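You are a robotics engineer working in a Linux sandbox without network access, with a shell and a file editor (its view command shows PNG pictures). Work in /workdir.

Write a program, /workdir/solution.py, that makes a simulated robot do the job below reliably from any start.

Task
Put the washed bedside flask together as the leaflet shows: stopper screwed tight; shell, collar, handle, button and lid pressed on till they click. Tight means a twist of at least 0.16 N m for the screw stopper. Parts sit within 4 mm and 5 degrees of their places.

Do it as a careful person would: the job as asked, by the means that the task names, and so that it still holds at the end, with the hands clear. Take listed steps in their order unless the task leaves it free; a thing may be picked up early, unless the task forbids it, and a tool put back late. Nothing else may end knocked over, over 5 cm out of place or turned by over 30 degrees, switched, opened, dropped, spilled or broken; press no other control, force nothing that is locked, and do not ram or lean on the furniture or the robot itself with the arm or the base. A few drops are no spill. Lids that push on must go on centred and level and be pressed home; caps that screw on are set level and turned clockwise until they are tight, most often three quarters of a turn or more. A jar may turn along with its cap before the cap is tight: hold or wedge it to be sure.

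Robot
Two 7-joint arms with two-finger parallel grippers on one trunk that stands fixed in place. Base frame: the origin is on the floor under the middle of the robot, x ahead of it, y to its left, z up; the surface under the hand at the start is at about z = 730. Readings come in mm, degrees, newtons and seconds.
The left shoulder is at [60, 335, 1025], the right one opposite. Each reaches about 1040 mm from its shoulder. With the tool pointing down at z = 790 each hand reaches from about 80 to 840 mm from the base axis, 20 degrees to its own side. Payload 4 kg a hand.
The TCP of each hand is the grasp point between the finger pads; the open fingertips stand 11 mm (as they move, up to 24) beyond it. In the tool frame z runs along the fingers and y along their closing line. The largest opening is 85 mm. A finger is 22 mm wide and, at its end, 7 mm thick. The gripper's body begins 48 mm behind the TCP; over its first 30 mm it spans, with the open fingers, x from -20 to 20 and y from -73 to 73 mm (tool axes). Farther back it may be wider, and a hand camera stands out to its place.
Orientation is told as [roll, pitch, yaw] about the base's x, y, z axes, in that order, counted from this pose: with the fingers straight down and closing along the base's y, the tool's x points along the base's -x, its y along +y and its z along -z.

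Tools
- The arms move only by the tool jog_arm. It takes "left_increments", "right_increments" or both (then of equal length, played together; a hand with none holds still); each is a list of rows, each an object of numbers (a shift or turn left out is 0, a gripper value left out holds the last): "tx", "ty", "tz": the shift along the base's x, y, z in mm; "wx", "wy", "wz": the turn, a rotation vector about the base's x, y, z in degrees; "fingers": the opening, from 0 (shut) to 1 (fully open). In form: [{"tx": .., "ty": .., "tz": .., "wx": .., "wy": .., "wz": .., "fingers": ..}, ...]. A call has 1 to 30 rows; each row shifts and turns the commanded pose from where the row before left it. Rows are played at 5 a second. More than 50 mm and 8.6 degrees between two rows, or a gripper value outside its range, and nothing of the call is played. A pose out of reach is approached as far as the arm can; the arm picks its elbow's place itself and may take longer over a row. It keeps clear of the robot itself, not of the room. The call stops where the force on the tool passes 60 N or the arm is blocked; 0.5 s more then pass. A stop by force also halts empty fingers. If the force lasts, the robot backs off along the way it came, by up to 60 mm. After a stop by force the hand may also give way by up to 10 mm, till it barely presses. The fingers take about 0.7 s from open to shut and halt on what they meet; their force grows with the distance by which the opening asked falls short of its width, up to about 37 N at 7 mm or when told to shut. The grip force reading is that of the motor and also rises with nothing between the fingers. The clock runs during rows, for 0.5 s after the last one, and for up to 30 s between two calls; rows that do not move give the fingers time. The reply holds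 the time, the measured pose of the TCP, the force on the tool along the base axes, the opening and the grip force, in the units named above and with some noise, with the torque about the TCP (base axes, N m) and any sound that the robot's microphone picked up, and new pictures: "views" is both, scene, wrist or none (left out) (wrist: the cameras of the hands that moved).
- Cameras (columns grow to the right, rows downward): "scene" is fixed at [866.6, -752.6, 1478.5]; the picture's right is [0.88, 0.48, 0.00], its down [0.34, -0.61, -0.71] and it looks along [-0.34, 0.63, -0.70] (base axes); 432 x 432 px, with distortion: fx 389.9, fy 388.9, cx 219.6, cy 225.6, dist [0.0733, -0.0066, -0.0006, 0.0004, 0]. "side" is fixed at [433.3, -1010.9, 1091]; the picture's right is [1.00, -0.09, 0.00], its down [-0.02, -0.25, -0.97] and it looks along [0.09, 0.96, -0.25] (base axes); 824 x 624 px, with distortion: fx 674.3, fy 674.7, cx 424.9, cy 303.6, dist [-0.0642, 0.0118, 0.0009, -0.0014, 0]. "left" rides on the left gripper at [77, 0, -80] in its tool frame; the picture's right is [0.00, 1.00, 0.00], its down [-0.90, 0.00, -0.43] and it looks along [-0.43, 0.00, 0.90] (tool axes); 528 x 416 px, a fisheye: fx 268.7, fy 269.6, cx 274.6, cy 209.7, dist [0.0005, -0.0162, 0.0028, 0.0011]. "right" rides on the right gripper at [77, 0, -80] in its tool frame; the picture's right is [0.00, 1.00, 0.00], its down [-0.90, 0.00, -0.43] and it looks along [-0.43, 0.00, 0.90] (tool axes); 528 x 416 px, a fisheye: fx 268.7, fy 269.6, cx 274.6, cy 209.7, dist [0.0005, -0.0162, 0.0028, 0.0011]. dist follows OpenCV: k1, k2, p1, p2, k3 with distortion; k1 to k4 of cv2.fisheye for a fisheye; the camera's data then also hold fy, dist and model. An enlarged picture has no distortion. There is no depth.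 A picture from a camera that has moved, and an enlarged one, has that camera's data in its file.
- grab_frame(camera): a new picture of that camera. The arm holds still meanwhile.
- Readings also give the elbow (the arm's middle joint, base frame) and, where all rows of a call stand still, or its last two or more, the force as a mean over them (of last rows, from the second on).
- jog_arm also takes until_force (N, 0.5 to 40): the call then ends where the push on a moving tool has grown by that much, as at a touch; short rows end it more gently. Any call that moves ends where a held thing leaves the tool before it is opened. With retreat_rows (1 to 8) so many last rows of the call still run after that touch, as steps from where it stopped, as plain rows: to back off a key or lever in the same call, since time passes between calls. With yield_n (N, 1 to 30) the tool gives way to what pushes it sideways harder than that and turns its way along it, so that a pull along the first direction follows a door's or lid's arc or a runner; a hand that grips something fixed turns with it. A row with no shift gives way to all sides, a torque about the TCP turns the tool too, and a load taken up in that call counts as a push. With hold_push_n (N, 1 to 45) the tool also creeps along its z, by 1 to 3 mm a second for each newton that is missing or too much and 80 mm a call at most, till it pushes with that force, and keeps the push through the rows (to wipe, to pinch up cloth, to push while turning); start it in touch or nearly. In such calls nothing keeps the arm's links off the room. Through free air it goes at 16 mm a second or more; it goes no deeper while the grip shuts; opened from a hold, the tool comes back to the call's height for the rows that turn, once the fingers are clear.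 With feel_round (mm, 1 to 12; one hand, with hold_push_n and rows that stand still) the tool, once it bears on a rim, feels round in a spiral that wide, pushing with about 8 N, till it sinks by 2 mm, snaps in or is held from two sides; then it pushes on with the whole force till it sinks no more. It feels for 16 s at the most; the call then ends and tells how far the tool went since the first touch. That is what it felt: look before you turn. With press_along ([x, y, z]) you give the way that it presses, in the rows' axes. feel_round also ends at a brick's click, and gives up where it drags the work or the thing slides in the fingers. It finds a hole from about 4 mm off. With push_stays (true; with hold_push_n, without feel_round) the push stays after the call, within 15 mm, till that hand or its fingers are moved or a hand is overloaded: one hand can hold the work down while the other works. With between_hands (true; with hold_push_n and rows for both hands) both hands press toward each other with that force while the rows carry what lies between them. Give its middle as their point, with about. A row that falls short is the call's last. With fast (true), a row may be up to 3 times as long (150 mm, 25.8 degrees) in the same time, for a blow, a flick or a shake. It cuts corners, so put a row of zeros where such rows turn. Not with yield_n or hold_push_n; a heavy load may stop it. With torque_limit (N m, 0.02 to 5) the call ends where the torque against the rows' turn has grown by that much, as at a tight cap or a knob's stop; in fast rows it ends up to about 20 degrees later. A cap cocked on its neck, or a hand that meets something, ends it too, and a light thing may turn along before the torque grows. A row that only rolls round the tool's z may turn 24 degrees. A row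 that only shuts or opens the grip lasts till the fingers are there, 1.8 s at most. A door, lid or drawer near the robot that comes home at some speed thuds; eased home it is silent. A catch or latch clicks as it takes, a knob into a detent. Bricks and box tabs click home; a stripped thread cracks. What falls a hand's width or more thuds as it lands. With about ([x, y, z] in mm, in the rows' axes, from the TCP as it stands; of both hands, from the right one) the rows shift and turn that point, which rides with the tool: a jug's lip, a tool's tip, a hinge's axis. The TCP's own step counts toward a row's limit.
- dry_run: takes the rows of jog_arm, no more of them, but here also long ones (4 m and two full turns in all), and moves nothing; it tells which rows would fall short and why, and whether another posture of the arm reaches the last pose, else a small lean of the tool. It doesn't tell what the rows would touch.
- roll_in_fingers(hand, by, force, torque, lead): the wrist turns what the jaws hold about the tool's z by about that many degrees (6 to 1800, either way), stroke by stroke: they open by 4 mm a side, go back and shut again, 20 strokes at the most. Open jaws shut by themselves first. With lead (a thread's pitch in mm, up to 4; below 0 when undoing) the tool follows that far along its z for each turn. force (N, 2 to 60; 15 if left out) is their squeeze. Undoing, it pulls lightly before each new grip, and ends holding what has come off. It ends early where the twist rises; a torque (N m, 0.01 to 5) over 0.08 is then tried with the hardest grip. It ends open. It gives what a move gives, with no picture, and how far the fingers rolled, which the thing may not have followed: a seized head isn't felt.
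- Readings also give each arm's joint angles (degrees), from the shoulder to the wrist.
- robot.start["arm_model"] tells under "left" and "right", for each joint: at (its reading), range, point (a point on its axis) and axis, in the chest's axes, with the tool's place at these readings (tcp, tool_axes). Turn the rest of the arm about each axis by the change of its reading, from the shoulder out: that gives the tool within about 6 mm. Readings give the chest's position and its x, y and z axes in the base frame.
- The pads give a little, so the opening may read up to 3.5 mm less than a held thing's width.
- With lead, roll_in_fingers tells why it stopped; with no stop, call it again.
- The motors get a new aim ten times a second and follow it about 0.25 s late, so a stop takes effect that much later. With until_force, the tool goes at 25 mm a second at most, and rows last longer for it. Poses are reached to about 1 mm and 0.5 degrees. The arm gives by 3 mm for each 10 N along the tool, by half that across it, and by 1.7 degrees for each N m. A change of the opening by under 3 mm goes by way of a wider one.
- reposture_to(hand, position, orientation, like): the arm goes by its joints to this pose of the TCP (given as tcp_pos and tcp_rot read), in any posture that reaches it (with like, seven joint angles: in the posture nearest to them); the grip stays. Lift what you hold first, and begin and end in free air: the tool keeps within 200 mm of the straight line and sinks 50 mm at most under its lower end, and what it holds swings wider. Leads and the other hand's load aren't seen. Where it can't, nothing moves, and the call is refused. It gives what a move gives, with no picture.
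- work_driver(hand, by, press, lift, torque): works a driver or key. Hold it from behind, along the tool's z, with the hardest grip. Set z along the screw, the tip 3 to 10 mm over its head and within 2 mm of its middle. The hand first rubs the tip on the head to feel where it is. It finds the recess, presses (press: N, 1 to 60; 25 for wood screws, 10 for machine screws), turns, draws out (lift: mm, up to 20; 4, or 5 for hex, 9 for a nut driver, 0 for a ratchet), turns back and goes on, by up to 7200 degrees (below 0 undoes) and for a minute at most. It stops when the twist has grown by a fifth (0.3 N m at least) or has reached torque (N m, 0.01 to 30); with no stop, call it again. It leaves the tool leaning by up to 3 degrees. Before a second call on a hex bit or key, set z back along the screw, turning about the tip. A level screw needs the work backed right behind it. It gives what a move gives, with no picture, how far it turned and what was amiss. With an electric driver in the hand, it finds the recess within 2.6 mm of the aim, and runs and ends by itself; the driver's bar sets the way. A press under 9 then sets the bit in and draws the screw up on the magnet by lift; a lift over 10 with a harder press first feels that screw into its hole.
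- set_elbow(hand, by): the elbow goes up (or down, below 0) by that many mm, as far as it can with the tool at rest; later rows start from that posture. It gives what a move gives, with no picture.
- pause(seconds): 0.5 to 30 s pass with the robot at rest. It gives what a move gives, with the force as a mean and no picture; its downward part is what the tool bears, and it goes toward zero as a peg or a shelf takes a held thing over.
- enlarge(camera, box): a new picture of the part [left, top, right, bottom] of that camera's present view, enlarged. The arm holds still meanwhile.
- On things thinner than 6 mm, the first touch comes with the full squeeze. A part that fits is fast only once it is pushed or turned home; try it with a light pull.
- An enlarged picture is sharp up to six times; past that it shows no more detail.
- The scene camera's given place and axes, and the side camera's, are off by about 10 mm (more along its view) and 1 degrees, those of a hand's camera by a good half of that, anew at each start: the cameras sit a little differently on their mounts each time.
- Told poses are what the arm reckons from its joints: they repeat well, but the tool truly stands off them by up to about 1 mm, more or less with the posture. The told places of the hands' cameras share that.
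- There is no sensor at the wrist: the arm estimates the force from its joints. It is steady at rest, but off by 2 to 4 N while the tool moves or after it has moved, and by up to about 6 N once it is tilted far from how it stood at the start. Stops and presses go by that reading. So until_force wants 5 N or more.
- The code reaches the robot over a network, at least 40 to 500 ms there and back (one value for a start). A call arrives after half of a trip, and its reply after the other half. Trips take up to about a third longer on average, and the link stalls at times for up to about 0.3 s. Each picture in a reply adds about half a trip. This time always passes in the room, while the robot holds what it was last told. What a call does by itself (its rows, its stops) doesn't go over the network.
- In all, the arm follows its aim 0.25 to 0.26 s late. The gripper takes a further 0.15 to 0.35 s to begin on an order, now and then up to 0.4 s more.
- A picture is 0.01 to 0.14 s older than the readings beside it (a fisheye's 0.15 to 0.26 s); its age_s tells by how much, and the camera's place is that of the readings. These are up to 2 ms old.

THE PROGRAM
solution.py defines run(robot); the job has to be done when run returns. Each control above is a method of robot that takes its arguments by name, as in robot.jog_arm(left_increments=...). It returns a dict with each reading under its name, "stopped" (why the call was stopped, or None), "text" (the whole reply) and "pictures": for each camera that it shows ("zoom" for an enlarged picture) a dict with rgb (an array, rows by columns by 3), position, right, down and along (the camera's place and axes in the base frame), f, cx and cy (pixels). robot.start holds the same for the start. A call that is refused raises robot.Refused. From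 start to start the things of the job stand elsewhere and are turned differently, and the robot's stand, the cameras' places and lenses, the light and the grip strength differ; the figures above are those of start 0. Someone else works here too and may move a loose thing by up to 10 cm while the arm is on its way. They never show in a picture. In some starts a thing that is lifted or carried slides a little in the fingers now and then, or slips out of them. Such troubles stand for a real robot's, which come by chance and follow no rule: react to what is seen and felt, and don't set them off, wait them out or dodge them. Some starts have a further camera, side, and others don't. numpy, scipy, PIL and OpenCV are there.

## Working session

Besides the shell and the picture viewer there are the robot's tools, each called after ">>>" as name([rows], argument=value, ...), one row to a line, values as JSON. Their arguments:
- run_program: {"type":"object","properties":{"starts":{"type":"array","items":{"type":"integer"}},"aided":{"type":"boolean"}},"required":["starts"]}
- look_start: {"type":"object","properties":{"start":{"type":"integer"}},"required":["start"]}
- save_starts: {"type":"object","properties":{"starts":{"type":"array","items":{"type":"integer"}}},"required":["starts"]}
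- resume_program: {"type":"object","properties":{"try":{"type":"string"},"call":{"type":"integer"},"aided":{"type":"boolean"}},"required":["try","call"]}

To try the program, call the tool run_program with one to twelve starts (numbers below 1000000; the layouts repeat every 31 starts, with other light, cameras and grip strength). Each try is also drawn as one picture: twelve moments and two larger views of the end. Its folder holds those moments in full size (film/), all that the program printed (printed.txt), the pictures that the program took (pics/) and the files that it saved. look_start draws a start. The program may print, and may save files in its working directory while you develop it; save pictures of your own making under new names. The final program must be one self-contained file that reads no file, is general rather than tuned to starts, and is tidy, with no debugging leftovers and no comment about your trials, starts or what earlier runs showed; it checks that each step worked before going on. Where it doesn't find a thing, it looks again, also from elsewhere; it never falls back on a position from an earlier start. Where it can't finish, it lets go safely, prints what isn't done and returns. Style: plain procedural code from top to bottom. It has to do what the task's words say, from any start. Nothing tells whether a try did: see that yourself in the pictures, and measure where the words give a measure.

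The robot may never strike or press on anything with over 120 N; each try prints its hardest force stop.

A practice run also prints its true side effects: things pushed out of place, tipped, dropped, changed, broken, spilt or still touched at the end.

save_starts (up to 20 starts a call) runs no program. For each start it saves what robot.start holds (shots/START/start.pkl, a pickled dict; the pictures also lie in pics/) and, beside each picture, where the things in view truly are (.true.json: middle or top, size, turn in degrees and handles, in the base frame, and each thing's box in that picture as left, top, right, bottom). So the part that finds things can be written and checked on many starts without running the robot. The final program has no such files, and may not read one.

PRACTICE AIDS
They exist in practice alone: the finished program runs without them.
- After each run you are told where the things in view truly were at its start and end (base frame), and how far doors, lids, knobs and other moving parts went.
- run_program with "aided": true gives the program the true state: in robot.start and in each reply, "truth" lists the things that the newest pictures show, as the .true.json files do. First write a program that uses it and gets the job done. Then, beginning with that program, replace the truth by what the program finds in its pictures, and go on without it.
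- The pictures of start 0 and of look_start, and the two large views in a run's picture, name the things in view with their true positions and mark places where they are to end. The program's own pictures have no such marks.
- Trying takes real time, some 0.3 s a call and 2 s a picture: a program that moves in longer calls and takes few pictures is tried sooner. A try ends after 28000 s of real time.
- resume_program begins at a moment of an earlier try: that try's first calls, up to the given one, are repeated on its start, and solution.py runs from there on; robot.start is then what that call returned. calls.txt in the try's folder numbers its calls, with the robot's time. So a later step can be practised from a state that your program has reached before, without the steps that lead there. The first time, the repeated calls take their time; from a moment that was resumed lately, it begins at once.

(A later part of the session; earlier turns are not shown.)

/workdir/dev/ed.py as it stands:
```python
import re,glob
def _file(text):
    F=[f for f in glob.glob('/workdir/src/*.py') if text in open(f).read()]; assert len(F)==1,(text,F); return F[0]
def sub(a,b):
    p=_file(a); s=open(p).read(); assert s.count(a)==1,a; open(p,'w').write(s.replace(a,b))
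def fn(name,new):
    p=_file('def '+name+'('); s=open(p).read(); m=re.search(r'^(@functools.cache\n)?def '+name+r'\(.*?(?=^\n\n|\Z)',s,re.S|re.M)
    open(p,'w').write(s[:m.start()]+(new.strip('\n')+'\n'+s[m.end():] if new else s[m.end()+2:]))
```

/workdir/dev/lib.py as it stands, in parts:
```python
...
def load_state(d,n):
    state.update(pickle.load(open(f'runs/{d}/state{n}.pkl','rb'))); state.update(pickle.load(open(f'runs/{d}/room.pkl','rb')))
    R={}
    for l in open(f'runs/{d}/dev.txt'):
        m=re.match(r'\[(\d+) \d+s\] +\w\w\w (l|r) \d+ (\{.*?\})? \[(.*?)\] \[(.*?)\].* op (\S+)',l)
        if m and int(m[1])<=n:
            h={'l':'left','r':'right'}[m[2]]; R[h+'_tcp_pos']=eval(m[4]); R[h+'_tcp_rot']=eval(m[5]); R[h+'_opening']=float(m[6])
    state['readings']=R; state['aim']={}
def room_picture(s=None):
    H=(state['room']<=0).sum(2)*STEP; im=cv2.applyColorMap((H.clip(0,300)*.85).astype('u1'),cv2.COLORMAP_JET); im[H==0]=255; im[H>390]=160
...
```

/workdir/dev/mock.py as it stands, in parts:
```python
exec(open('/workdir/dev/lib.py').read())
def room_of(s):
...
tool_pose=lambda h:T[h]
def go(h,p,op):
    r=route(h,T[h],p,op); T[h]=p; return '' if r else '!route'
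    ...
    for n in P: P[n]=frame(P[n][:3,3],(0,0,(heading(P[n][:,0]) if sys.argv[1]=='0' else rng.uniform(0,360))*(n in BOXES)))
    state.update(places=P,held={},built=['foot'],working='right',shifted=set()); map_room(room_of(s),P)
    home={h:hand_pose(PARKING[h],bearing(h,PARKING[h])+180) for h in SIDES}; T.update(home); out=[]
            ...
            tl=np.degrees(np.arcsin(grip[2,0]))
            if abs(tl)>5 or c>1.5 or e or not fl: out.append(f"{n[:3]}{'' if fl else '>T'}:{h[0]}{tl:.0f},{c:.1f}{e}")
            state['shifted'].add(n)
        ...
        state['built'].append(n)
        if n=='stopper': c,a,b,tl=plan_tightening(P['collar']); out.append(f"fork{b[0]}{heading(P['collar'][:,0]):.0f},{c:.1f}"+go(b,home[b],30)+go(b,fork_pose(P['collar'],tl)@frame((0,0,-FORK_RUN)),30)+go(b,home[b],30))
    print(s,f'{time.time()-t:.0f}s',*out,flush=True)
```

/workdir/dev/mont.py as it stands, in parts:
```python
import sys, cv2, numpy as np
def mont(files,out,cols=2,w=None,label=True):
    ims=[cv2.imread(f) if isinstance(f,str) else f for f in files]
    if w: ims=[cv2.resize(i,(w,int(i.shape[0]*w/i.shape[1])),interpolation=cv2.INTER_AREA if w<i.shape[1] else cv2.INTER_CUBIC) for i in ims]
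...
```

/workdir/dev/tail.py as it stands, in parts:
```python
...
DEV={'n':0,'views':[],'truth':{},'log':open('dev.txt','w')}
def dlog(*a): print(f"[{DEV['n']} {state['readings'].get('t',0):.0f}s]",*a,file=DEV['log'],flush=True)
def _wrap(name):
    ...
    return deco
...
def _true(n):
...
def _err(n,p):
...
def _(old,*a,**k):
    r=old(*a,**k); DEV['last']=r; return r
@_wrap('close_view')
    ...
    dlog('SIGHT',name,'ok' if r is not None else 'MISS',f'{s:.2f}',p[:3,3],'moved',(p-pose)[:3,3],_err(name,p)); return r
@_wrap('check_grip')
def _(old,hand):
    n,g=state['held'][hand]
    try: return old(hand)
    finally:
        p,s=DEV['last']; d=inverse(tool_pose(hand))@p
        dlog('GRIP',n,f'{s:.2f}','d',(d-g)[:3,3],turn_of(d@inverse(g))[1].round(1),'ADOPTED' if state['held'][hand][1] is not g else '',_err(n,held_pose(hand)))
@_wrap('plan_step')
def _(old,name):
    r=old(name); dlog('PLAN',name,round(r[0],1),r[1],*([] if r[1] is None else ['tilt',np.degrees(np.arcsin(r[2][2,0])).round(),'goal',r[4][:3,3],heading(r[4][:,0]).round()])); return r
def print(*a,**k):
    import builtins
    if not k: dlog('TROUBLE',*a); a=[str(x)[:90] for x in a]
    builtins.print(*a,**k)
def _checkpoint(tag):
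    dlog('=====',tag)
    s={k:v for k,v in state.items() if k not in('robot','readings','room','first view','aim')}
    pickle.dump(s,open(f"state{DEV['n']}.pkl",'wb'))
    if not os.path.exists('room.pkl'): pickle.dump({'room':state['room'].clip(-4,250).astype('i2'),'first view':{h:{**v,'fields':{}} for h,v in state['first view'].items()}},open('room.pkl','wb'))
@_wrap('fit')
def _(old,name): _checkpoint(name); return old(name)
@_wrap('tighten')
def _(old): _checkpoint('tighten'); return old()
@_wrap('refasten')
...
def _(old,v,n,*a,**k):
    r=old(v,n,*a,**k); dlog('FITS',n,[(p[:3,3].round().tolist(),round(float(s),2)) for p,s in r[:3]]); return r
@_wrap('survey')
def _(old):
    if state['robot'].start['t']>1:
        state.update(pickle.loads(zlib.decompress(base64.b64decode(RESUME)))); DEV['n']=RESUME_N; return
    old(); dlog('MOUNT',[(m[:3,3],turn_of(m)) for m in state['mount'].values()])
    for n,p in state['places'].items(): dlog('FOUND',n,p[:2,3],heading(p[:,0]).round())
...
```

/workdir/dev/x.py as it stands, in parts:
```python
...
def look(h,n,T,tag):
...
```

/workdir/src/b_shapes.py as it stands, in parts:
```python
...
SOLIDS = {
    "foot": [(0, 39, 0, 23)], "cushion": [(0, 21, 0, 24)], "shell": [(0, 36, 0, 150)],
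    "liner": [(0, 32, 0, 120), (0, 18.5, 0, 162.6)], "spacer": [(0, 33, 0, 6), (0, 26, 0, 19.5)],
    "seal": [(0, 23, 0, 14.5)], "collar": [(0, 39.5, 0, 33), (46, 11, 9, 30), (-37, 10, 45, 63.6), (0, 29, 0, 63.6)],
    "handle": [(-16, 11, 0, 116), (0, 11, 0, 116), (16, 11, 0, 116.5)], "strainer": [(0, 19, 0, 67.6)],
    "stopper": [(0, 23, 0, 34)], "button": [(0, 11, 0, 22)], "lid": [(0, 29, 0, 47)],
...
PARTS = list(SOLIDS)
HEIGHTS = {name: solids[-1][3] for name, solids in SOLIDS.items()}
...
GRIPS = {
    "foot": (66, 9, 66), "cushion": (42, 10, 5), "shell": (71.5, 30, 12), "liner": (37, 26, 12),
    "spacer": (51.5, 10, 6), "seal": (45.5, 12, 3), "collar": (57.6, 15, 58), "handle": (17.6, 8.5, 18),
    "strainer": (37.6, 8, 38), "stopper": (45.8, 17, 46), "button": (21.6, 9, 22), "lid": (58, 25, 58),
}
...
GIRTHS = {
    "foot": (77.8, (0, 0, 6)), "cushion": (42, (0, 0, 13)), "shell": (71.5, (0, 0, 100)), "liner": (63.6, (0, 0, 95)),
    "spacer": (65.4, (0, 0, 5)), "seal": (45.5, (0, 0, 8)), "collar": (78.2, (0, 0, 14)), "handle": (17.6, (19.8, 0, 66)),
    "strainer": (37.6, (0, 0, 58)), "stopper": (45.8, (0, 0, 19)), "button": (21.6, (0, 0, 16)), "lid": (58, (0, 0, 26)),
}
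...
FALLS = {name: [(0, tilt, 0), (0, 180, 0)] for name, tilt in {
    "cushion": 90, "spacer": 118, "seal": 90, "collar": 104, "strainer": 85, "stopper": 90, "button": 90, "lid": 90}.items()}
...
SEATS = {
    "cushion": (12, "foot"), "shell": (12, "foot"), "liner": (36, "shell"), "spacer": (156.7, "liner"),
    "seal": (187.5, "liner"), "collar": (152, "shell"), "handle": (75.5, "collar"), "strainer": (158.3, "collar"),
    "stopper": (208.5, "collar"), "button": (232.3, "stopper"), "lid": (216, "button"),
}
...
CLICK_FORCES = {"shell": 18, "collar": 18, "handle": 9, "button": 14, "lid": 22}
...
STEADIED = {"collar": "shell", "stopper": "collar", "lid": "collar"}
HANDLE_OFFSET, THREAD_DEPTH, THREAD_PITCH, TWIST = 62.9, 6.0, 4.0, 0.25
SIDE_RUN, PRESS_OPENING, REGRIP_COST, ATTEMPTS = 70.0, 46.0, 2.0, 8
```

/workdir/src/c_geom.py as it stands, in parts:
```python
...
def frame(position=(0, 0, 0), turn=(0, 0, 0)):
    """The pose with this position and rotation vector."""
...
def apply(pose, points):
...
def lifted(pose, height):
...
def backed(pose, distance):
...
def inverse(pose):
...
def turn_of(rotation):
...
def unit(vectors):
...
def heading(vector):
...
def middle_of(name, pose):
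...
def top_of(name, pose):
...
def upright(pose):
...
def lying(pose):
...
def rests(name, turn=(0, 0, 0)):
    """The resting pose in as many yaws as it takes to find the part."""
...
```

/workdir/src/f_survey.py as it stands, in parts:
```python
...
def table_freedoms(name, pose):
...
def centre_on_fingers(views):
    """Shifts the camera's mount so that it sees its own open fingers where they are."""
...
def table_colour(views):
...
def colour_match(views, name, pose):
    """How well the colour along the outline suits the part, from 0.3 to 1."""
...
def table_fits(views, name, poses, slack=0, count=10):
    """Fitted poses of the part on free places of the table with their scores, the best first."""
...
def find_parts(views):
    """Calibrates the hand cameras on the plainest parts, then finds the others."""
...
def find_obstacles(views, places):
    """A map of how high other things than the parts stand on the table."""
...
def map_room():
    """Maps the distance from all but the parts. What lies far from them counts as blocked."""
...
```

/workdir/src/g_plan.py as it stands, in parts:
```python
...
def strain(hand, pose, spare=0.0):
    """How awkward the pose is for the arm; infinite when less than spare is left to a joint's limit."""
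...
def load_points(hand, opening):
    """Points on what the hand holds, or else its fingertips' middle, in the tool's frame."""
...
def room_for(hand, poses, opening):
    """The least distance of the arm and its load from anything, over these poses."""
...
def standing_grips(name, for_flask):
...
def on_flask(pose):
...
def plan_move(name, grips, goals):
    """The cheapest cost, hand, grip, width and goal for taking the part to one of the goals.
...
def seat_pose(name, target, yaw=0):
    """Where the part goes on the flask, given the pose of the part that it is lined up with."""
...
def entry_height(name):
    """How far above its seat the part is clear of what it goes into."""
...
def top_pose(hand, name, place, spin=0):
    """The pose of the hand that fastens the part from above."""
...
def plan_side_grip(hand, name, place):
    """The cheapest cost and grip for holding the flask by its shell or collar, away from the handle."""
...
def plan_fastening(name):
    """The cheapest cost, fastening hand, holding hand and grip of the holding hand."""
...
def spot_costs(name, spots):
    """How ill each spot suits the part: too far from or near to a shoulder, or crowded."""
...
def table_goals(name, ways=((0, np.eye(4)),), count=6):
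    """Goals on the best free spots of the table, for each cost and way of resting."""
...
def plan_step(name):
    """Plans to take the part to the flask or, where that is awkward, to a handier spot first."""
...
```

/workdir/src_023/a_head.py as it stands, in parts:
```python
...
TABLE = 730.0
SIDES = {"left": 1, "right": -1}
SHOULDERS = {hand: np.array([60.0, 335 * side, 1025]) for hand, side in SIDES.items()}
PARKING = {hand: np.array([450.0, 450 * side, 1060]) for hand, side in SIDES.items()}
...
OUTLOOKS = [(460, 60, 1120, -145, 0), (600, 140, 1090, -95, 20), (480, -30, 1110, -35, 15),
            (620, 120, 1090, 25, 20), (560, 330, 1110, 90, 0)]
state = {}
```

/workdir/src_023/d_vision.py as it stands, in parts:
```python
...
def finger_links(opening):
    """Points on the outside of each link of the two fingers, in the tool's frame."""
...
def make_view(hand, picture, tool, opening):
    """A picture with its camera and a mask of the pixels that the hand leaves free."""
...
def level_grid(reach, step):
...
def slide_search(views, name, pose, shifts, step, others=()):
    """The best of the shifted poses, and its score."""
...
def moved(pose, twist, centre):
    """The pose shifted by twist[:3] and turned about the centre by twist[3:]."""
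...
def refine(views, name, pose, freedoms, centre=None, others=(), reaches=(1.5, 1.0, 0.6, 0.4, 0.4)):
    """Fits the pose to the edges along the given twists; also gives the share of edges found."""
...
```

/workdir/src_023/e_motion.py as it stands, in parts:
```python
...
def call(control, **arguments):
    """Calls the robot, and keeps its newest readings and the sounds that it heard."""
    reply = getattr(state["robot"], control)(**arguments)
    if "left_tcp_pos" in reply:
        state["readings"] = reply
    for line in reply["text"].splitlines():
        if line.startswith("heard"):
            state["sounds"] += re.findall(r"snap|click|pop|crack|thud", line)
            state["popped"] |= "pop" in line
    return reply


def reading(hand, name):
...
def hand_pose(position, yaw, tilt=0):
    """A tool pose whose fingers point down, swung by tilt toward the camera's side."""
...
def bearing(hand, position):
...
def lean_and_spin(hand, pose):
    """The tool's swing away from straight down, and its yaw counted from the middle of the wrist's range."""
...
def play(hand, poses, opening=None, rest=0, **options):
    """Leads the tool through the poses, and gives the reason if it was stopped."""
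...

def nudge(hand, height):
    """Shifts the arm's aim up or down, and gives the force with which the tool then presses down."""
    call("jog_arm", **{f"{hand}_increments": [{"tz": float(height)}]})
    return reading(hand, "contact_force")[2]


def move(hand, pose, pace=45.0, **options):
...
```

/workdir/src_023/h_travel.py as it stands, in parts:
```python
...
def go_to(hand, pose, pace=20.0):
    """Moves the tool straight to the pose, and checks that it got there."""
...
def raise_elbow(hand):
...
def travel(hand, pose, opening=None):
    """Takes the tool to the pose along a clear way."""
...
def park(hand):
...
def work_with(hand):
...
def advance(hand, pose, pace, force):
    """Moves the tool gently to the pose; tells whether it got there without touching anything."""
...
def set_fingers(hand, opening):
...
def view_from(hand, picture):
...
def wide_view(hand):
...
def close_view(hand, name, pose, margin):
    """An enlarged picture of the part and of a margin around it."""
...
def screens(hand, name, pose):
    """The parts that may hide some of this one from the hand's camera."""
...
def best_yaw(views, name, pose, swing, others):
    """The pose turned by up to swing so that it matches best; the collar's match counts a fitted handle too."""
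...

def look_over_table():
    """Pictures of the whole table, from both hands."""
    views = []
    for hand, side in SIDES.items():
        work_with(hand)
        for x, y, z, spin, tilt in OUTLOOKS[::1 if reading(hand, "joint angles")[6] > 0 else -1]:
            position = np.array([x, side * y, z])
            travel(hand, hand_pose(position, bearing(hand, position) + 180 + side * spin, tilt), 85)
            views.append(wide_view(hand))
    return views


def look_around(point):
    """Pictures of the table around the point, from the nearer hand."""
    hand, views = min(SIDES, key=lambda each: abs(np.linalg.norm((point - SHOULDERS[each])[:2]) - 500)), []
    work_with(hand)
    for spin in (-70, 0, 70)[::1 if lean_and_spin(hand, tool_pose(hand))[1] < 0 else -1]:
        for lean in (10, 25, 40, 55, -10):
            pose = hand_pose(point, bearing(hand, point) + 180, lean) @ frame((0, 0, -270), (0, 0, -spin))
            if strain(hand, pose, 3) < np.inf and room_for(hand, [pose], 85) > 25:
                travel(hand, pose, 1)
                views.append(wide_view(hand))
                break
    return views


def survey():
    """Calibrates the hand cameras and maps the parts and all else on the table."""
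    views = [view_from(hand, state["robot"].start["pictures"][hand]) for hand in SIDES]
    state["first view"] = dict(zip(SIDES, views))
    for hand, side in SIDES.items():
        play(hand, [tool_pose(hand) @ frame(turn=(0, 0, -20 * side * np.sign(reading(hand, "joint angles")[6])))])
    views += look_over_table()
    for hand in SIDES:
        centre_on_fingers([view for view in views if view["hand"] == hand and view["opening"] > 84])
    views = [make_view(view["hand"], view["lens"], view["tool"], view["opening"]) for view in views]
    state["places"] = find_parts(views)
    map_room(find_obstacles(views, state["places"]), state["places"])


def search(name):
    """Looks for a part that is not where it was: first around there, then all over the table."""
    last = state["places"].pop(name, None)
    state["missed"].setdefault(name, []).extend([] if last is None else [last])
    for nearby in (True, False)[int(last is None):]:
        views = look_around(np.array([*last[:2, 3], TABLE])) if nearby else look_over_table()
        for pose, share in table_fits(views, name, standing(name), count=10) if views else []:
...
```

```bash
cd /workdir && cat > /tmp/e2.py <<'E'
exec(open('/workdir/dev/ed.py').read())
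sub('''            state["popped"] |= "pop" in line
''','''            state["popped"] += line.count("pop")
''')
fn('sight','''
def close_fit(views, name, poses, reach, swing, others):
    """The best fit within reach of one of the poses, and its share of edges found."""
    found = [slide_search(views, name, pose, level_grid(reach, 2), 2, others) for pose in poses]
    pose = slide_search(views, name, max(found, key=lambda each: each[1])[0], level_grid(2, 0.5), 0.7, others)[0]
    if name == "collar":
        pose = best_yaw(views, name, pose, swing, [other for other in others if other[0] != "handle"])
    return refine(views, name, pose, np.eye(6)[table_freedoms(name, pose)], others=others)


def sight(hand, name, pose, reach, swing=0):
    """Measures the part within reach and swing of the pose in a close picture; None if it isn't there."""
    limit = min(swing, 15) if lying(pose) else swing if name == "handle" else 0
    poses = [moved(pose, np.array([0, 0, 0, 0, 0, yaw]), middle_of(name, pose)) for yaw in range(-limit, limit + 1, 3)]
    views = [close_view(hand, name, pose, reach + 4)]
    pose, share = close_fit(views, name, poses, reach, swing, screens(hand, name, pose))
    return pose if share > 0.33 else None
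''')
fn('look_over_table','''
def look_over_table():
    """Pictures of the whole table, from both hands."""
    views = []
    for hand, side in SIDES.items():
        work_with(hand)
        for x, y, z, spin, tilt in OUTLOOKS[::1 if reading(hand, "joint angles")[6] > 0 else -1]:
            position = np.array([x, side * y, z])
            with contextlib.suppress(RuntimeError):
                travel(hand, hand_pose(position, bearing(hand, position) + 180 + side * spin, tilt), 85)
                views.append(wide_view(hand))
    return views
''')
fn('look_around','''
def look_around(point, distance, look):
    """Pictures of a place from three sides, taken by the nearer hand."""
    hand, views = min(SIDES, key=lambda each: abs(np.linalg.norm((point - SHOULDERS[each])[:2]) - 500)), []
    work_with(hand)
    for spin in (-80, 0, 80)[::1 if lean_and_spin(hand, tool_pose(hand))[1] < 0 else -1]:
        for farther, lean in itertools.product((0, 70, 140), (5, 20, 35, 50, -15)):
            pose = hand_pose(point, bearing(hand, point) + 180, lean) @ frame((0, 0, -distance - farther), (0, 0, -spin))
            if strain(hand, pose, 3) < np.inf and room_for(hand, [pose], 85) > 25:
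                travel(hand, pose, 85)
                views.append(look(hand))
                break
    return views
''')
fn('survey','''
def survey():
    """Calibrates the hand cameras and maps the parts and all else on the table."""
    views = [view_from(hand, state["robot"].start["pictures"][hand]) for hand in SIDES]
    state["first view"] = dict(zip(SIDES, views))
    for hand, side in SIDES.items():
        play(hand, [tool_pose(hand) @ frame(turn=(0, 0, -20 * side * np.sign(reading(hand, "joint angles")[6])))])
    views += look_over_table()
    for hand in SIDES:
        own = [view for view in views if view["hand"] == hand and view["opening"] > 84]
        state["white"][hand] = table_colour(own)
        centre_on_fingers(own)
    views = [make_view(view["hand"], view["lens"], view["tool"], view["opening"]) for view in views]
    state["places"] = find_parts(views)
    state["table"] = cv2.convexHull(np.float32([pose[:2, 3] for pose in state["places"].values()]))
    state["heights"] = find_obstacles(views, state["places"])
    state["known"] = [place[hand][:2] for place in (SHOULDERS, PARKING) for hand in SIDES]
    state["known"] += [view["tool"][:2, 3] - [60, 0] for view in views]
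    map_room()
''')
fn('search','''
def inspect(name, guess):
    """Tells from close by how the part rests near the guess, and how well that fits."""
    point = middle_of(name, guess)
    distance = max(150, HEIGHTS[name] + 40)
    views = look_around(point, distance, functools.partial(close_view, name=name, pose=guess, margin=30))
    others = screens(state["working"], name, guess)
    if not views:
        return guess, 0.0
    if on_flask(guess):
        return close_fit(views, name, [guess], 2, 180, others)
    fits = []
    for turn in [(0, 0, 0), *FALLS[name]]:
        pose, share = close_fit(views, name, [frame((*point[:2], TABLE)) @ rest for rest in rests(name, turn)], 20, 180, others)
        if lying(pose):
            pose, share = refine(views, name, pose, [*np.eye(6)[[0, 1, 2, 5]], [0, 0, 0, -pose[1, 2], pose[0, 2], 0]],
                                 middle_of(name, pose), others, (3, 2, 1.5, 1, 0.6, 0.4))
        fits.append((pose, share * colour_match(views, name, pose)))
    return max(fits, key=lambda fit: fit[1] + 0.04 * upright(fit[0]))


def search(name):
    """Looks for a part that is not where it was: around there, on the flask, then all over the table."""
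    last, fits = state["places"].pop(name, None), []
    poses = [rest for turn in [(0, 0, 0), *FALLS[name]] for rest in rests(name, turn)]
    for nearby in (True, False)[int(last is None):]:
        views = look_around(np.array([*last[:2, 3], TABLE]), 270, wide_view) if nearby else look_over_table()
        guesses = [pose for pose, score in table_fits(views, name, poses, count=24)[:3] if score > 0.15] if views else []
        if nearby and state["built"] and np.linalg.norm((last - state["places"]["foot"])[:2, 3]) < 80:
            guesses.insert(0, seat_pose(name, state["places"][SEATS[name][1]]))
        for guess in guesses:
            if all(np.linalg.norm(middle_of(name, guess) - middle_of(name, pose)) > 20 for pose, _ in fits):
                fits.append(inspect(name, guess))
            if fits[-1][1] > 0.5:
                break
        pose, share = max(fits, key=lambda fit: fit[1], default=(None, 0))
        if share > (0.42 if nearby else 0.3):
            state["places"][name] = pose
            return map_room()
    raise RuntimeError(f"the {name} is nowhere to be seen")
''')
E
python /tmp/e2.py && cat > src/i_job.py <<'E'


def shift_flask(name, pose):
    """Takes over a new measure of one fitted part for all of them."""
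    change = pose @ inverse(state["places"][name])
    for each in state["built"]:
        state["places"][each] = change @ state["places"][each]


def find_flask(hand, name):
    """Measures where this fitted part, and with it the flask, now stands."""
    pose = sight(hand, name, state["places"][name], 20, 30)
    if pose is None:
        state["lost"].append("flask")
        raise RuntimeError("the flask is not where it stood")
    shift_flask(name, pose)


def search_flask():
    """Looks for the flask around the place where it stood."""
    name = [each for each in state["built"] if each in ("foot", "shell", "collar")][-1]
    place = state["places"][name]
    views = look_around(middle_of(name, place), 220, wide_view)
    poses = [slide_search(views, name, frame(corner) @ place, level_grid(36, 3), 3)[0] for corner in level_grid(108, 72)]
    fits = [close_fit(views, name, [pose], 4, 180, []) for pose in poses]
    shift_flask(name, max(fits, key=lambda fit: fit[1] * colour_match(views, name, fit[0]))[0])
    map_room()


# ---------------------------------------------------------------- handling the parts

def clear_rise(name, place, tool, width):
    """How far the tool has to rise from its grip for the fingertips to pass over the part."""
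    return top_of(name, place) - apply(tool, finger_links(width)[0])[:, 2].min()


def grasp(hand, width, squeeze):
    set_fingers(hand, width - squeeze)
    return abs(reading(hand, "opening") - width) < 5


def take(hand, name, grip, width):
    """Looks at the part from close by, grips it and measures how it sits in the fingers."""
    planned = state["places"][name]
    rise = clear_rise(name, planned, planned @ grip, width)
    travel(hand, lifted(planned @ grip, rise + 25), min(85, width + 16))
    place = sight(hand, name, planned, 14, 180)
    if place is None:
        state["lost"].append(name)
        raise RuntimeError("it is not where it was")
    state["places"][name] = place
    if np.linalg.norm(turn_of(place @ inverse(planned))) > 12:
        raise RuntimeError("it is turned differently")
    go_to(hand, lifted(place @ grip, rise + 8))
    if not (advance(hand, place @ grip, 5, 10) and grasp(hand, width, GRIPS[name][2])):
        move(hand, lifted(place @ grip, rise + 25), 10, opening=width + 16)
        state["lost"].append(name)
        raise RuntimeError("the fingers did not get it")
    tool = tool_pose(hand)
    centred = frame(tool[:3, 1] * ((tool - place @ grip)[:3, 3] @ tool[:3, 1])) @ place
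    gripped = sight(hand, name, centred, 4, 6)
    state["held"][hand] = (name, inverse(tool) @ (centred if gripped is None else gripped))
    state["width"] = reading(hand, "opening")


def held_pose(hand):
    return tool_pose(hand) @ state["held"][hand][1]


def holding_at(hand, pose):
    """The tool's pose that puts the held part at this pose."""
    return pose @ inverse(state["held"][hand][1])


def check_grip(hand):
    """Measures anew how the part sits in the fingers; tells whether that is still as it was gripped."""
    name, in_hand = state["held"][hand]
    tool, pose = tool_pose(hand), held_pose(hand)
    views, others = [close_view(hand, name, pose, 10)], screens(hand, name, pose)
    freedoms = [*np.eye(3, 6), [0, 0, 0, *tool[:3, 1]]]
    shifts = level_grid(14, 1)[:, [0, 2, 1]] @ tool[:3, :3].T
    found = [slide_search(views, name, tool @ frame(turn=(0, swing, 0)) @ in_hand, shifts, 1.2, others)
             for swing in range(-21, 22, 3)]
    fits = [refine(views, name, each, freedoms, tool[:3, 3], others)
            for each, _ in sorted(found, key=lambda each: -each[1])[:3] + [found[7]]]
    slid, best = max(fits, key=lambda fit: fit[1] - np.linalg.norm((fit[0] - pose)[:3, 3]) / 200)
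    stayed, share = refine(views, name, pose, np.insert(pose[:3, :2].T, [0, 0, 0], 0, axis=1), others=others)
    firm = share > max(0.3, best - 0.25) and np.linalg.norm((stayed - pose)[:3, 3]) < 1.8
    if firm or best > 0.4:
        state["held"][hand] = (name, inverse(tool) @ (stayed if firm else slid))
    return firm


def let_go(hand, place, back=0):
    """Opens the fingers on a part that rests at this place, and takes them clear of it."""
    name = state["held"].pop(hand)[0]
    state["places"][name] = place
    set_fingers(hand, state["width"] + 12)
    if back:
        move(hand, backed(tool_pose(hand), back), 10)
    move(hand, lifted(tool_pose(hand), max(0, clear_rise(name, place, tool_pose(hand), state["width"])) + 25), 15, rest=2)


def set_down(hand, goal):
    """Puts the held part down on the table."""
    name = state["held"][hand][0]
    travel(hand, lifted(holding_at(hand, goal), 30))
    check_grip(hand)
    go_to(hand, lifted(holding_at(hand, goal), 16))
    advance(hand, lifted(holding_at(hand, goal), -5), 1.5, 6)
    let_go(hand, goal, 20 * (tool_pose(hand)[2, 2] > -0.7))
    if upright(goal):
        state["shifted"].add(name)
    else:
        state["lost"].append(name)


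def viewpoint(hand, name, goal):
    """A pose beside the goal from which the camera sees the flask past the held part."""
    target = SEATS[name][1]
    top = apply(state["places"][target], [0, 0, HEIGHTS[target]])
    for rise, share in itertools.product((20, 50, 90, 140), (1, 0.7, 0.4)):
        pose = lifted(holding_at(hand, goal), entry_height(name) + rise)
        ahead, eye = unit(pose[:3, 0] * [1, 1, 0]), apply(pose, [77, 0, -80])
        rays = apply(pose, load_points(hand, 0)) - eye
        shadow = np.max((eye + rays * (top[2] - eye[2]) / rays[:, 2:] - top) @ ahead)
        back = 75 if name == "handle" else np.clip(shadow + 0.8 * SOLIDS[target][-1][1], 25, 110)
        pose = frame(-share * back * ahead) @ pose
        if strain(hand, pose, 1) < np.inf and room_for(hand, [pose], float(reading(hand, "opening"))) > 10:
            return pose
    raise RuntimeError("there is no room to look at the flask")


def press_home(hand, name, mover, direction):
    """Steps the mover till the part under the hand clicks or the push is too hard; gives the steps taken."""
    idle, steps = reading(hand, "contact_force")[2], 0
    while "snap" not in state["sounds"] and steps < 30 and reading(hand, "contact_force")[2] - idle < CLICK_FORCES[name]:
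        nudge(mover, direction)
        steps += 1
    return steps


def insert(hand, name, yaw):
    """Lines the held part up with the flask and lets it down; tells whether it came home."""
    target = SEATS[name][1]
    travel(hand, viewpoint(hand, name, seat_pose(name, state["places"][target], yaw)))
    if not check_grip(hand):
        raise RuntimeError("it has slid in the fingers")
    find_flask(hand, target)
    outlook, seat = tool_pose(hand), holding_at(hand, seat_pose(name, state["places"][target], yaw))
    above = lifted(seat, max(outlook[2, 3] - seat[2, 3], entry_height(name) + 10))
    move(hand, above, 20)
    go_to(hand, lifted(seat, entry_height(name)))
    if advance(hand, lifted(seat, 3), 1.5, 6) and "snap" not in state["sounds"]:
        advance(hand, lifted(seat, 1 if name in CLICK_FORCES else -1), 1, 6)
    home = tool_pose(hand)[2, 3] - seat[2, 3] < (4.5 if name in CLICK_FORCES else 2.5)
    if home and name in CLICK_FORCES and name not in STEADIED:
        steps = press_home(hand, name, hand, -1)
        home = "snap" in state["sounds"]
        if steps > 1:
            nudge(hand, min(steps - 1, 2))
    if not home:
        move(hand, above, 10)
        move(hand, outlook, 20)
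    return home


def fit(name):
    """Takes the part to the flask, or to a handier spot on the table."""
    if name not in state["places"]:
        search(name)
    place = state["places"][name]
    if on_flask(place) and (name in STEADIED or name not in CLICK_FORCES):
        return state["built"].append(name)
    cost, hand, grip, width, goal = plan_step(name)
    if name == "foot" and upright(place) and spot_costs(name, place[None, :3, 3])[0][0] < cost + 0.7:
        return state["built"].append(name)
    if cost == np.inf:
        state["lost"].append(name)
        raise RuntimeError("neither hand can get at it")
    work_with(hand)
    take(hand, name, grip, width)
    if not on_flask(goal):
        return set_down(hand, goal)
    yaw = heading(goal[:, 0])
    if not any(insert(hand, name, yaw) for _ in range(2)):
        raise RuntimeError("it does not go home")
    let_go(hand, seat_pose(name, state["places"][SEATS[name][1]], yaw))
    if "snap" in state["sounds"]:
        state["fast"].add(name)
    elif sight(hand, name, state["places"][name], 4, 6) is None:
        state["lost"].append(name)
        raise RuntimeError("it does not show in its place")
    state["built"].append(name)


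# ---------------------------------------------------------------- fastening with two hands

@contextlib.contextmanager
def side_grip(hand, name, grip):
    """Holds the flask by its shell or collar meanwhile."""
    travel(hand, backed(state["places"][name] @ grip, SIDE_RUN), 85)
    find_flask(hand, name)
    pose = state["places"][name] @ grip
    try:
        go_to(hand, backed(pose, 45))
        if not (advance(hand, pose, 4, 8) and grasp(hand, GIRTHS[name][0], 85)):
            raise RuntimeError(f"the fingers did not get the {name}")
        yield pose
    finally:
        set_fingers(hand, 85)
        move(hand, backed(pose, SIDE_RUN), 15)


def press_on(hand, name, holder, hold):
    """The holder lifts the flask against the other hand's fingertips, so that its foot takes no load."""
    advance(hand, lifted(top_pose(hand, name, state["places"][name]), 2), 4, 7)
    nudge(holder, 3)
    nudge(holder, -press_home(hand, name, holder, 1))
    move(holder, hold, 2)
    move(hand, lifted(tool_pose(hand), 30), 15, opening=PRESS_OPENING + 10)
    return "snap" in state["sounds"]


def screw_in(hand):
    """Turns the stopper clockwise, stroke by stroke, till a new stroke meets the twist at once."""
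    stopper, width, tight = state["places"]["stopper"], GRIPS["stopper"][0], False
    bottom = TABLE + SEATS["stopper"][0]
    for _ in range(8):
        start = top_pose(hand, "stopper", stopper, 100)
        go_to(hand, start, 10)
        raise_elbow(hand)
        if not grasp(hand, width, width):
            break
        stopped = play(hand, [lifted(start, max(-THREAD_PITCH * angle / 360, bottom - stopper[2, 3])) @ frame(turn=(0, 0, angle))
                              for angle in range(8, 201, 8)], torque_limit=TWIST)
        turned = 100 - lean_and_spin(hand, tool_pose(hand))[1]
        stopper[2, 3] = max(stopper[2, 3] - THREAD_PITCH * turned / 360, bottom)
        tight = bool(stopped) and turned < 25 and stopper[2, 3] < bottom + 3
        if tight:
            break
        set_fingers(hand, width + 12)
    set_fingers(hand, width + 12)
    move(hand, lifted(tool_pose(hand), 45), 15)
    return tight


def fasten(name):
    """Presses or screws a loosely fitted part home while the other hand holds the flask."""
    cost, hand, holder, grip = plan_fastening(name)
    if cost == np.inf:
        raise RuntimeError("neither hand can hold the flask")
    screw = name == "stopper"
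    work_with(hand)
    travel(hand, lifted(top_pose(hand, name, state["places"][name], 100 * screw), 30 + 12 * screw),
           PRESS_OPENING + 16 * screw)
    with side_grip(holder, STEADIED[name], grip) as hold:
        find_flask(hand, name)
        if screw_in(hand) if screw else press_on(hand, name, holder, hold):
            state["fast"].add(name)
    park(holder)
    if name not in state["fast"]:
        raise RuntimeError(f"the {name} does not come fast")


def refasten():
    """A joint has popped open: grips the parts that clicked, one by one, and presses them home again."""
    for name in [each for each in ("shell", "collar", "handle") if each in state["fast"]]:
        if state["popped"] <= 0:
            break
        place = state["places"][name]
        if name == "handle":
            _, hand, grip, width, _ = plan_move(name, standing_grips(name, True), [(0, place, 30)])
            work_with(hand)
            take(hand, name, grip, width)
            press_home(hand, name, hand, -1)
            let_go(hand, place)
        else:
            (_, grip), hand = min(((plan_side_grip(each, name, place), each) for each in SIDES), key=lambda plan: plan[0][0])
            work_with(hand)
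            with side_grip(hand, name, grip):
                for _ in range(3):
                    nudge(hand, -("snap" not in state["sounds"]))
        state["popped"] -= state["sounds"].count("snap")
    state["unmended"], state["popped"] = state["popped"] > 0, 0


# ---------------------------------------------------------------- the job

def clear_up():
    """After a setback: puts down what a hand still holds, and looks for what is lost."""
    for hand, (name, _) in list(state["held"].items()):
        stand = state["places"][name]
        if abs(reading(hand, "opening") - state["width"]) > 2.2 and reading(hand, "opening") < state["width"]:
            state["places"][name] = held_pose(hand)
            del state["held"][hand]
            state["lost"].append(name)
        else:
            set_down(hand, frame(table_goals(name)[0][1][:3, 3], turn_of(stand)) if on_flask(stand) else stand)
    while state["lost"]:
        name = state["lost"].pop()
        search_flask() if name == "flask" else search(name)


def open_steps():
    """The steps still to be taken, in the leaflet's order."""
    steps = []
    for name in PARTS:
        if name not in state["built"]:
            steps.append((fit, name))
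        if name in STEADIED and name not in state["fast"]:
            steps.append((fasten, name))
    return steps


def assemble():
    setbacks = dict.fromkeys(PARTS, 0)
    while (open_steps() or state["popped"]) and max(setbacks.values()) < ATTEMPTS:
        step, name = (open_steps() or [(None, "lid")])[0]
        try:
            clear_up()
            refasten() if state["popped"] else step(name)
        except (RuntimeError, state["robot"].Refused) as trouble:
            print(f"{name}: {trouble}")
            setbacks[name] += 1
    for hand in SIDES:
        with contextlib.suppress(RuntimeError):
            park(hand)


def run(robot):
    state.update({"robot": robot, "readings": robot.start, "aim": {}, "sounds": [], "popped": 0, "unmended": False,
                  "mount": {hand: np.eye(4) for hand in SIDES}, "white": {}, "room": np.full((1, 1, 1), 1000.0),
                  "places": {}, "held": {}, "built": [], "fast": set(), "shifted": set(), "lost": []})
    survey()
    assemble()
    undone = [f"{step.__name__} the {name}" for step, name in open_steps()]
    print("Not done: " + ", ".join(undone) if undone else "The flask is put together.")
E
cat > /tmp/e3.py <<'E'
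exec(open('/workdir/dev/ed.py').read())
fn('nudge','''
def nudge(hand, height):
    """Shifts the arm's aim up or down, whether or not the tool can follow."""
    call("jog_arm", **{f"{hand}_increments": [{"tz": float(height)}]})
''')
s=open('/workdir/dev/tail.py').read()
a=s.index("@_wrap('check_grip')"); b=s.index("@_wrap('plan_step')")
s=s[:a]+'''@_wrap('check_grip')
def _(old,hand):
    n,g=state['held'][hand]; DEV['all']=[]; r=old(hand); d=state['held'][hand][1]
    dlog('GRIP',n,'firm' if r else 'SLID',[round(float(s),2) for p,s in DEV['all']],'d',(d-g)[:3,3],turn_of(d@inverse(g))[1].round(1),_err(n,held_pose(hand))); return r
@_wrap('inspect')
def _(old,n,g):
    DEV['all']=[]; p,s=old(n,g); dlog('INSPECT',n,f'{s:.2f}',middle_of(n,p),'axis',p[:3,2],[round(float(s),2) for p,s in DEV['all']],_err(n,p)); return p,s
@_wrap('plan_fastening')
def _(old,n):
    r=old(n)
    if n in state['built']: dlog('FASTEN',n,round(r[0],1),r[1:3])
    return r
'''+s[b:]
s=s.replace("DEV['last']=r; return r","DEV['last']=r; DEV.setdefault('all',[]).append(r); return r")
s=s.replace("""@_wrap('tighten')
def _(old): _checkpoint('tighten'); return old()""","""@_wrap('fasten')
def _(old,n):
    _checkpoint('fasten '+n); rel=lambda:_true('stopper') and _true('collar') and _true('collar')[1]-_true('stopper')[1]
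    a=rel()
    try: return old(n)
    finally:
        if n=='stopper' and a is not None and rel() is not None: print('turned',(rel()-a)%360+360)
@_wrap('search_flask')
def _(old): _checkpoint('search_flask'); return old()""")
s=s.replace("r=old(v,n,*a,**k); dlog('FITS',n,[(p[:3,3].round().tolist(),round(float(s),2)) for p,s in r[:3]])","r=old(v,n,*a,**k); dlog('FITS',n,[(*middle_of(n,p)[:2].round().astype(int).tolist(),round(float(p[2,2]),1),round(float(s),2)) for p,s in r[:4]])")
s=s.replace("state.update(pickle.loads(zlib.decompress(base64.b64decode(RESUME)))); DEV['n']=RESUME_N; return","state.update(pickle.loads(zlib.decompress(base64.b64decode(RESUME)))); DEV['n']=RESUME_N; map_room(); return")
s=s.replace("pickle.dump({'room':state['room'].clip(-4,250).astype('i2'),'first view'","pickle.dump({'first view'")
open('/workdir/dev/tail.py','w').write(s)
s=open('/workdir/dev/lib.py').read().replace("    state['readings']=R; state['aim']={}","    state['readings']=R; state['aim']={}\n    if 'heights' in state: map_room()")
open('/workdir/dev/lib.py','w').write(s)
s=open('/workdir/dev/mock.py').read()
s=s.replace("map_room(room_of(s),P)","state.update(heights=room_of(s).copy(),table=cv2.convexHull(np.float32([p[:2,3] for p in P.values()])),known=[p[h][:2] for p in (SHOULDERS,PARKING) for h in SIDES]+[np.array([o[0]-60.,k*o[1]]) for o in OUTLOOKS for k in(1,-1)]); map_room()")
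a=s.index("        if n=='stopper': c,a,b,tl"); b=s.index("    print(s,f'{time")
s=s[:a]+'''        if n in STEADIED:
            c,a,b,g=plan_fastening(n); e=''
            if c<np.inf:
                p=P[STEADIED[n]]@g; e=go(b,home[b],30)+go(a,lifted(top_pose(a,n,P[n]),35),50)+go(b,backed(p,SIDE_RUN),85)+go(b,home[b],85); state['working']=a
            out.append(f"[{b[0]}{heading(p[:,2]):.0f},{c:.1f}{e}]" if c<np.inf else '[FAIL]')
'''+s[b:]
s=s.replace("if abs(tl)>5 or c>1.5 or e or not fl","if abs(tl)>35 or c>2.5 or e or not fl")
open('/workdir/dev/mock.py','w').write(s)
E
python /tmp/e3.py; sh mk.sh; export OPENBLAS_NUM_THREADS=1; (python dev/mock.py 0 $(seq 0 15) > v/m0.txt 2>&1 &  python dev/mock.py 0 $(seq 16 30) > v/m1.txt 2>&1; wait); cat v/m0.txt v/m1.txt | cut -c1-220
```

```text
0 6s stay1.5/0.0 foo>T:r0,0.0 col:r0,4.4 [l-98,0.8] han:r40,2.6 [l-98,0.8] [l-98,0.8]
1 12s stay0.2/0.0 col:r0,5.1 [l-91,0.8] han:l0,2.5 [l-91,1.0] [l-91,1.2]
2 6s stay3.2/0.5 foo>T:l0,0.5 col:r20,5.1 [r128,0.8] han>T:r40,2.1 str:r40,2.1 [r120,0.8] [r120,0.8]
3 12s stay0.0/0.0 col:l0,4.4 [r125,1.3] [r125,1.8!route!route] [r125,1.8!route!route]
4 11s stay1.5/0.0 foo>T:r0,0.0 col:r30,5.6 [r120,0.7] han>T:l10,0.4 [r112,0.7] [r112,0.7]
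5 15s stay1.9/0.2 foo>T:l0,0.2 lin:l40,1.6 col:l10,3.5 [l-98,0.8] [l-98,0.8] [l-98,0.8]
6 18s stay2.0/0.8 foo>T:r0,0.8 col:r10,4.4 [l-128,0.5] han>T:r50,2.4 [l-120,0.5] [l-120,0.5]
7 10s stay0.5/0.2 col:r0,5.4 [l-143,1.0] [l-135,1.0] [l-135,1.1]
8 10s stay4.6/0.5 foo>T:r0,0.5 col:r30,6.7 [l-119,1.4] [l-119,2.9] [l-119,2.9]
9 21s stay0.0/0.0 col:r0,3.8 [l-128,0.7] [l-120,0.7] [l-120,0.7]
10 14s stay0.0/0.0 col:r20,4.8 [l-105,0.8] han>T:r40,1.8 [l-105,0.7] [l-105,0.7]
11 16s stay0.2/0.0 sea>T:l-20,2.8 col>T:l0,0.0 col>T:l0,0.0 col>T:l0,0.0 [FAIL] han>T:l0,0.1 han>T:l0,0.0 han>T:l0,0.0 [FAIL] but:l40,3.0 [FAIL]
12 11s stay0.4/0.2 col:r20,4.7 [r119,0.6] han>T:r60,3.0 [r119,0.6] [r119,0.6]
13 11s stay0.2/0.0 col:r0,4.0 [r105,0.6] han:r-10,2.9!route [r113,0.5] [r113,0.5]
14 18s stay1.0/0.4 col:r0,6.8 [l-104,4.2] [l-104,0.8] [l-104,0.8]
15 16s stay1.3/1.2 col:r10,4.0 [l-105,0.4] han>T:r30,1.2 [l-105,0.4] [l-105,0.4]
16 7s stay2.6/1.3 foo>T:r0,1.3 col:r30,3.1 [l-90,0.7] sto:l40,1.8 [l-90,0.7] but:l40,2.6 lid:r30,2.8 [l-90,0.7]
17 7s stay5.6/1.5 foo>T:r10,1.5 col:r50,5.5 [l-114,0.8] [l-106,0.4] [l-106,0.4]
18 13s stay1.0/0.7 [l-113,0.4] [l-113,0.4!route!route] but>T:r-20,2.5 [l-113,0.4!route!route]
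19 12s stay0.0/0.0 col:r0,6.7 [l-108,2.5] [l-108,2.9!route!route] [l-108,2.9!route!route]
20 8s stay1.5/2.7 col>T:l0,0.0 col>T:l0,0.0 col>T:l0,0.0 [FAIL] sto:r50,2.4 [FAIL] [FAIL]
21 16s stay0.2/0.0 col:r30,5.3 [l-105,0.6] [l-105,0.6] [l-105,0.6]
22 10s stay1.1/0.6 col:r40,5.3 [r98,0.5] han>T:r20,1.0 [r106,0.4] [r106,0.4]
23 18s stay0.3/0.1 col:r30,4.9 [r112,0.6] [r104,0.8!route!route] [r104,1.1!route!route]
24 17s stay0.4/0.4 col:l0,3.7 [r150,1.0] [r142,1.0] [r142,1.1]
25 12s stay2.5/0.2 foo>T:r0,0.2 col:l0,2.6 [r135,0.8] [r127,0.8] [r127,0.8]
26 11s stay1.3/0.5 foo>T:r0,0.5 col:r30,4.8 [l-119,0.6] han>T:r20,1.0 [l-119,0.5] [l-119,0.5]
27 9s stay0.0/0.0 col:r50,6.5 [r127,0.9] han:r30,2.9!route [r127,0.9] [r127,0.9]
28 25s stay0.7/0.3 col:r20,4.5 [l-112,0.5] han>T:r30,1.2 [l-112,0.5] [l-112,0.5]
29 14s stay0.3/0.0 col>T:r0,0.4 col>T:r0,0.1 col>T:r0,0.1 [FAIL] [FAIL] [FAIL]
30 11s stay1.6/0.0 foo>T:r0,0.0 col:l40,4.0 [l-120,0.6] [l-112,0.7] [l-112,0.7]
```

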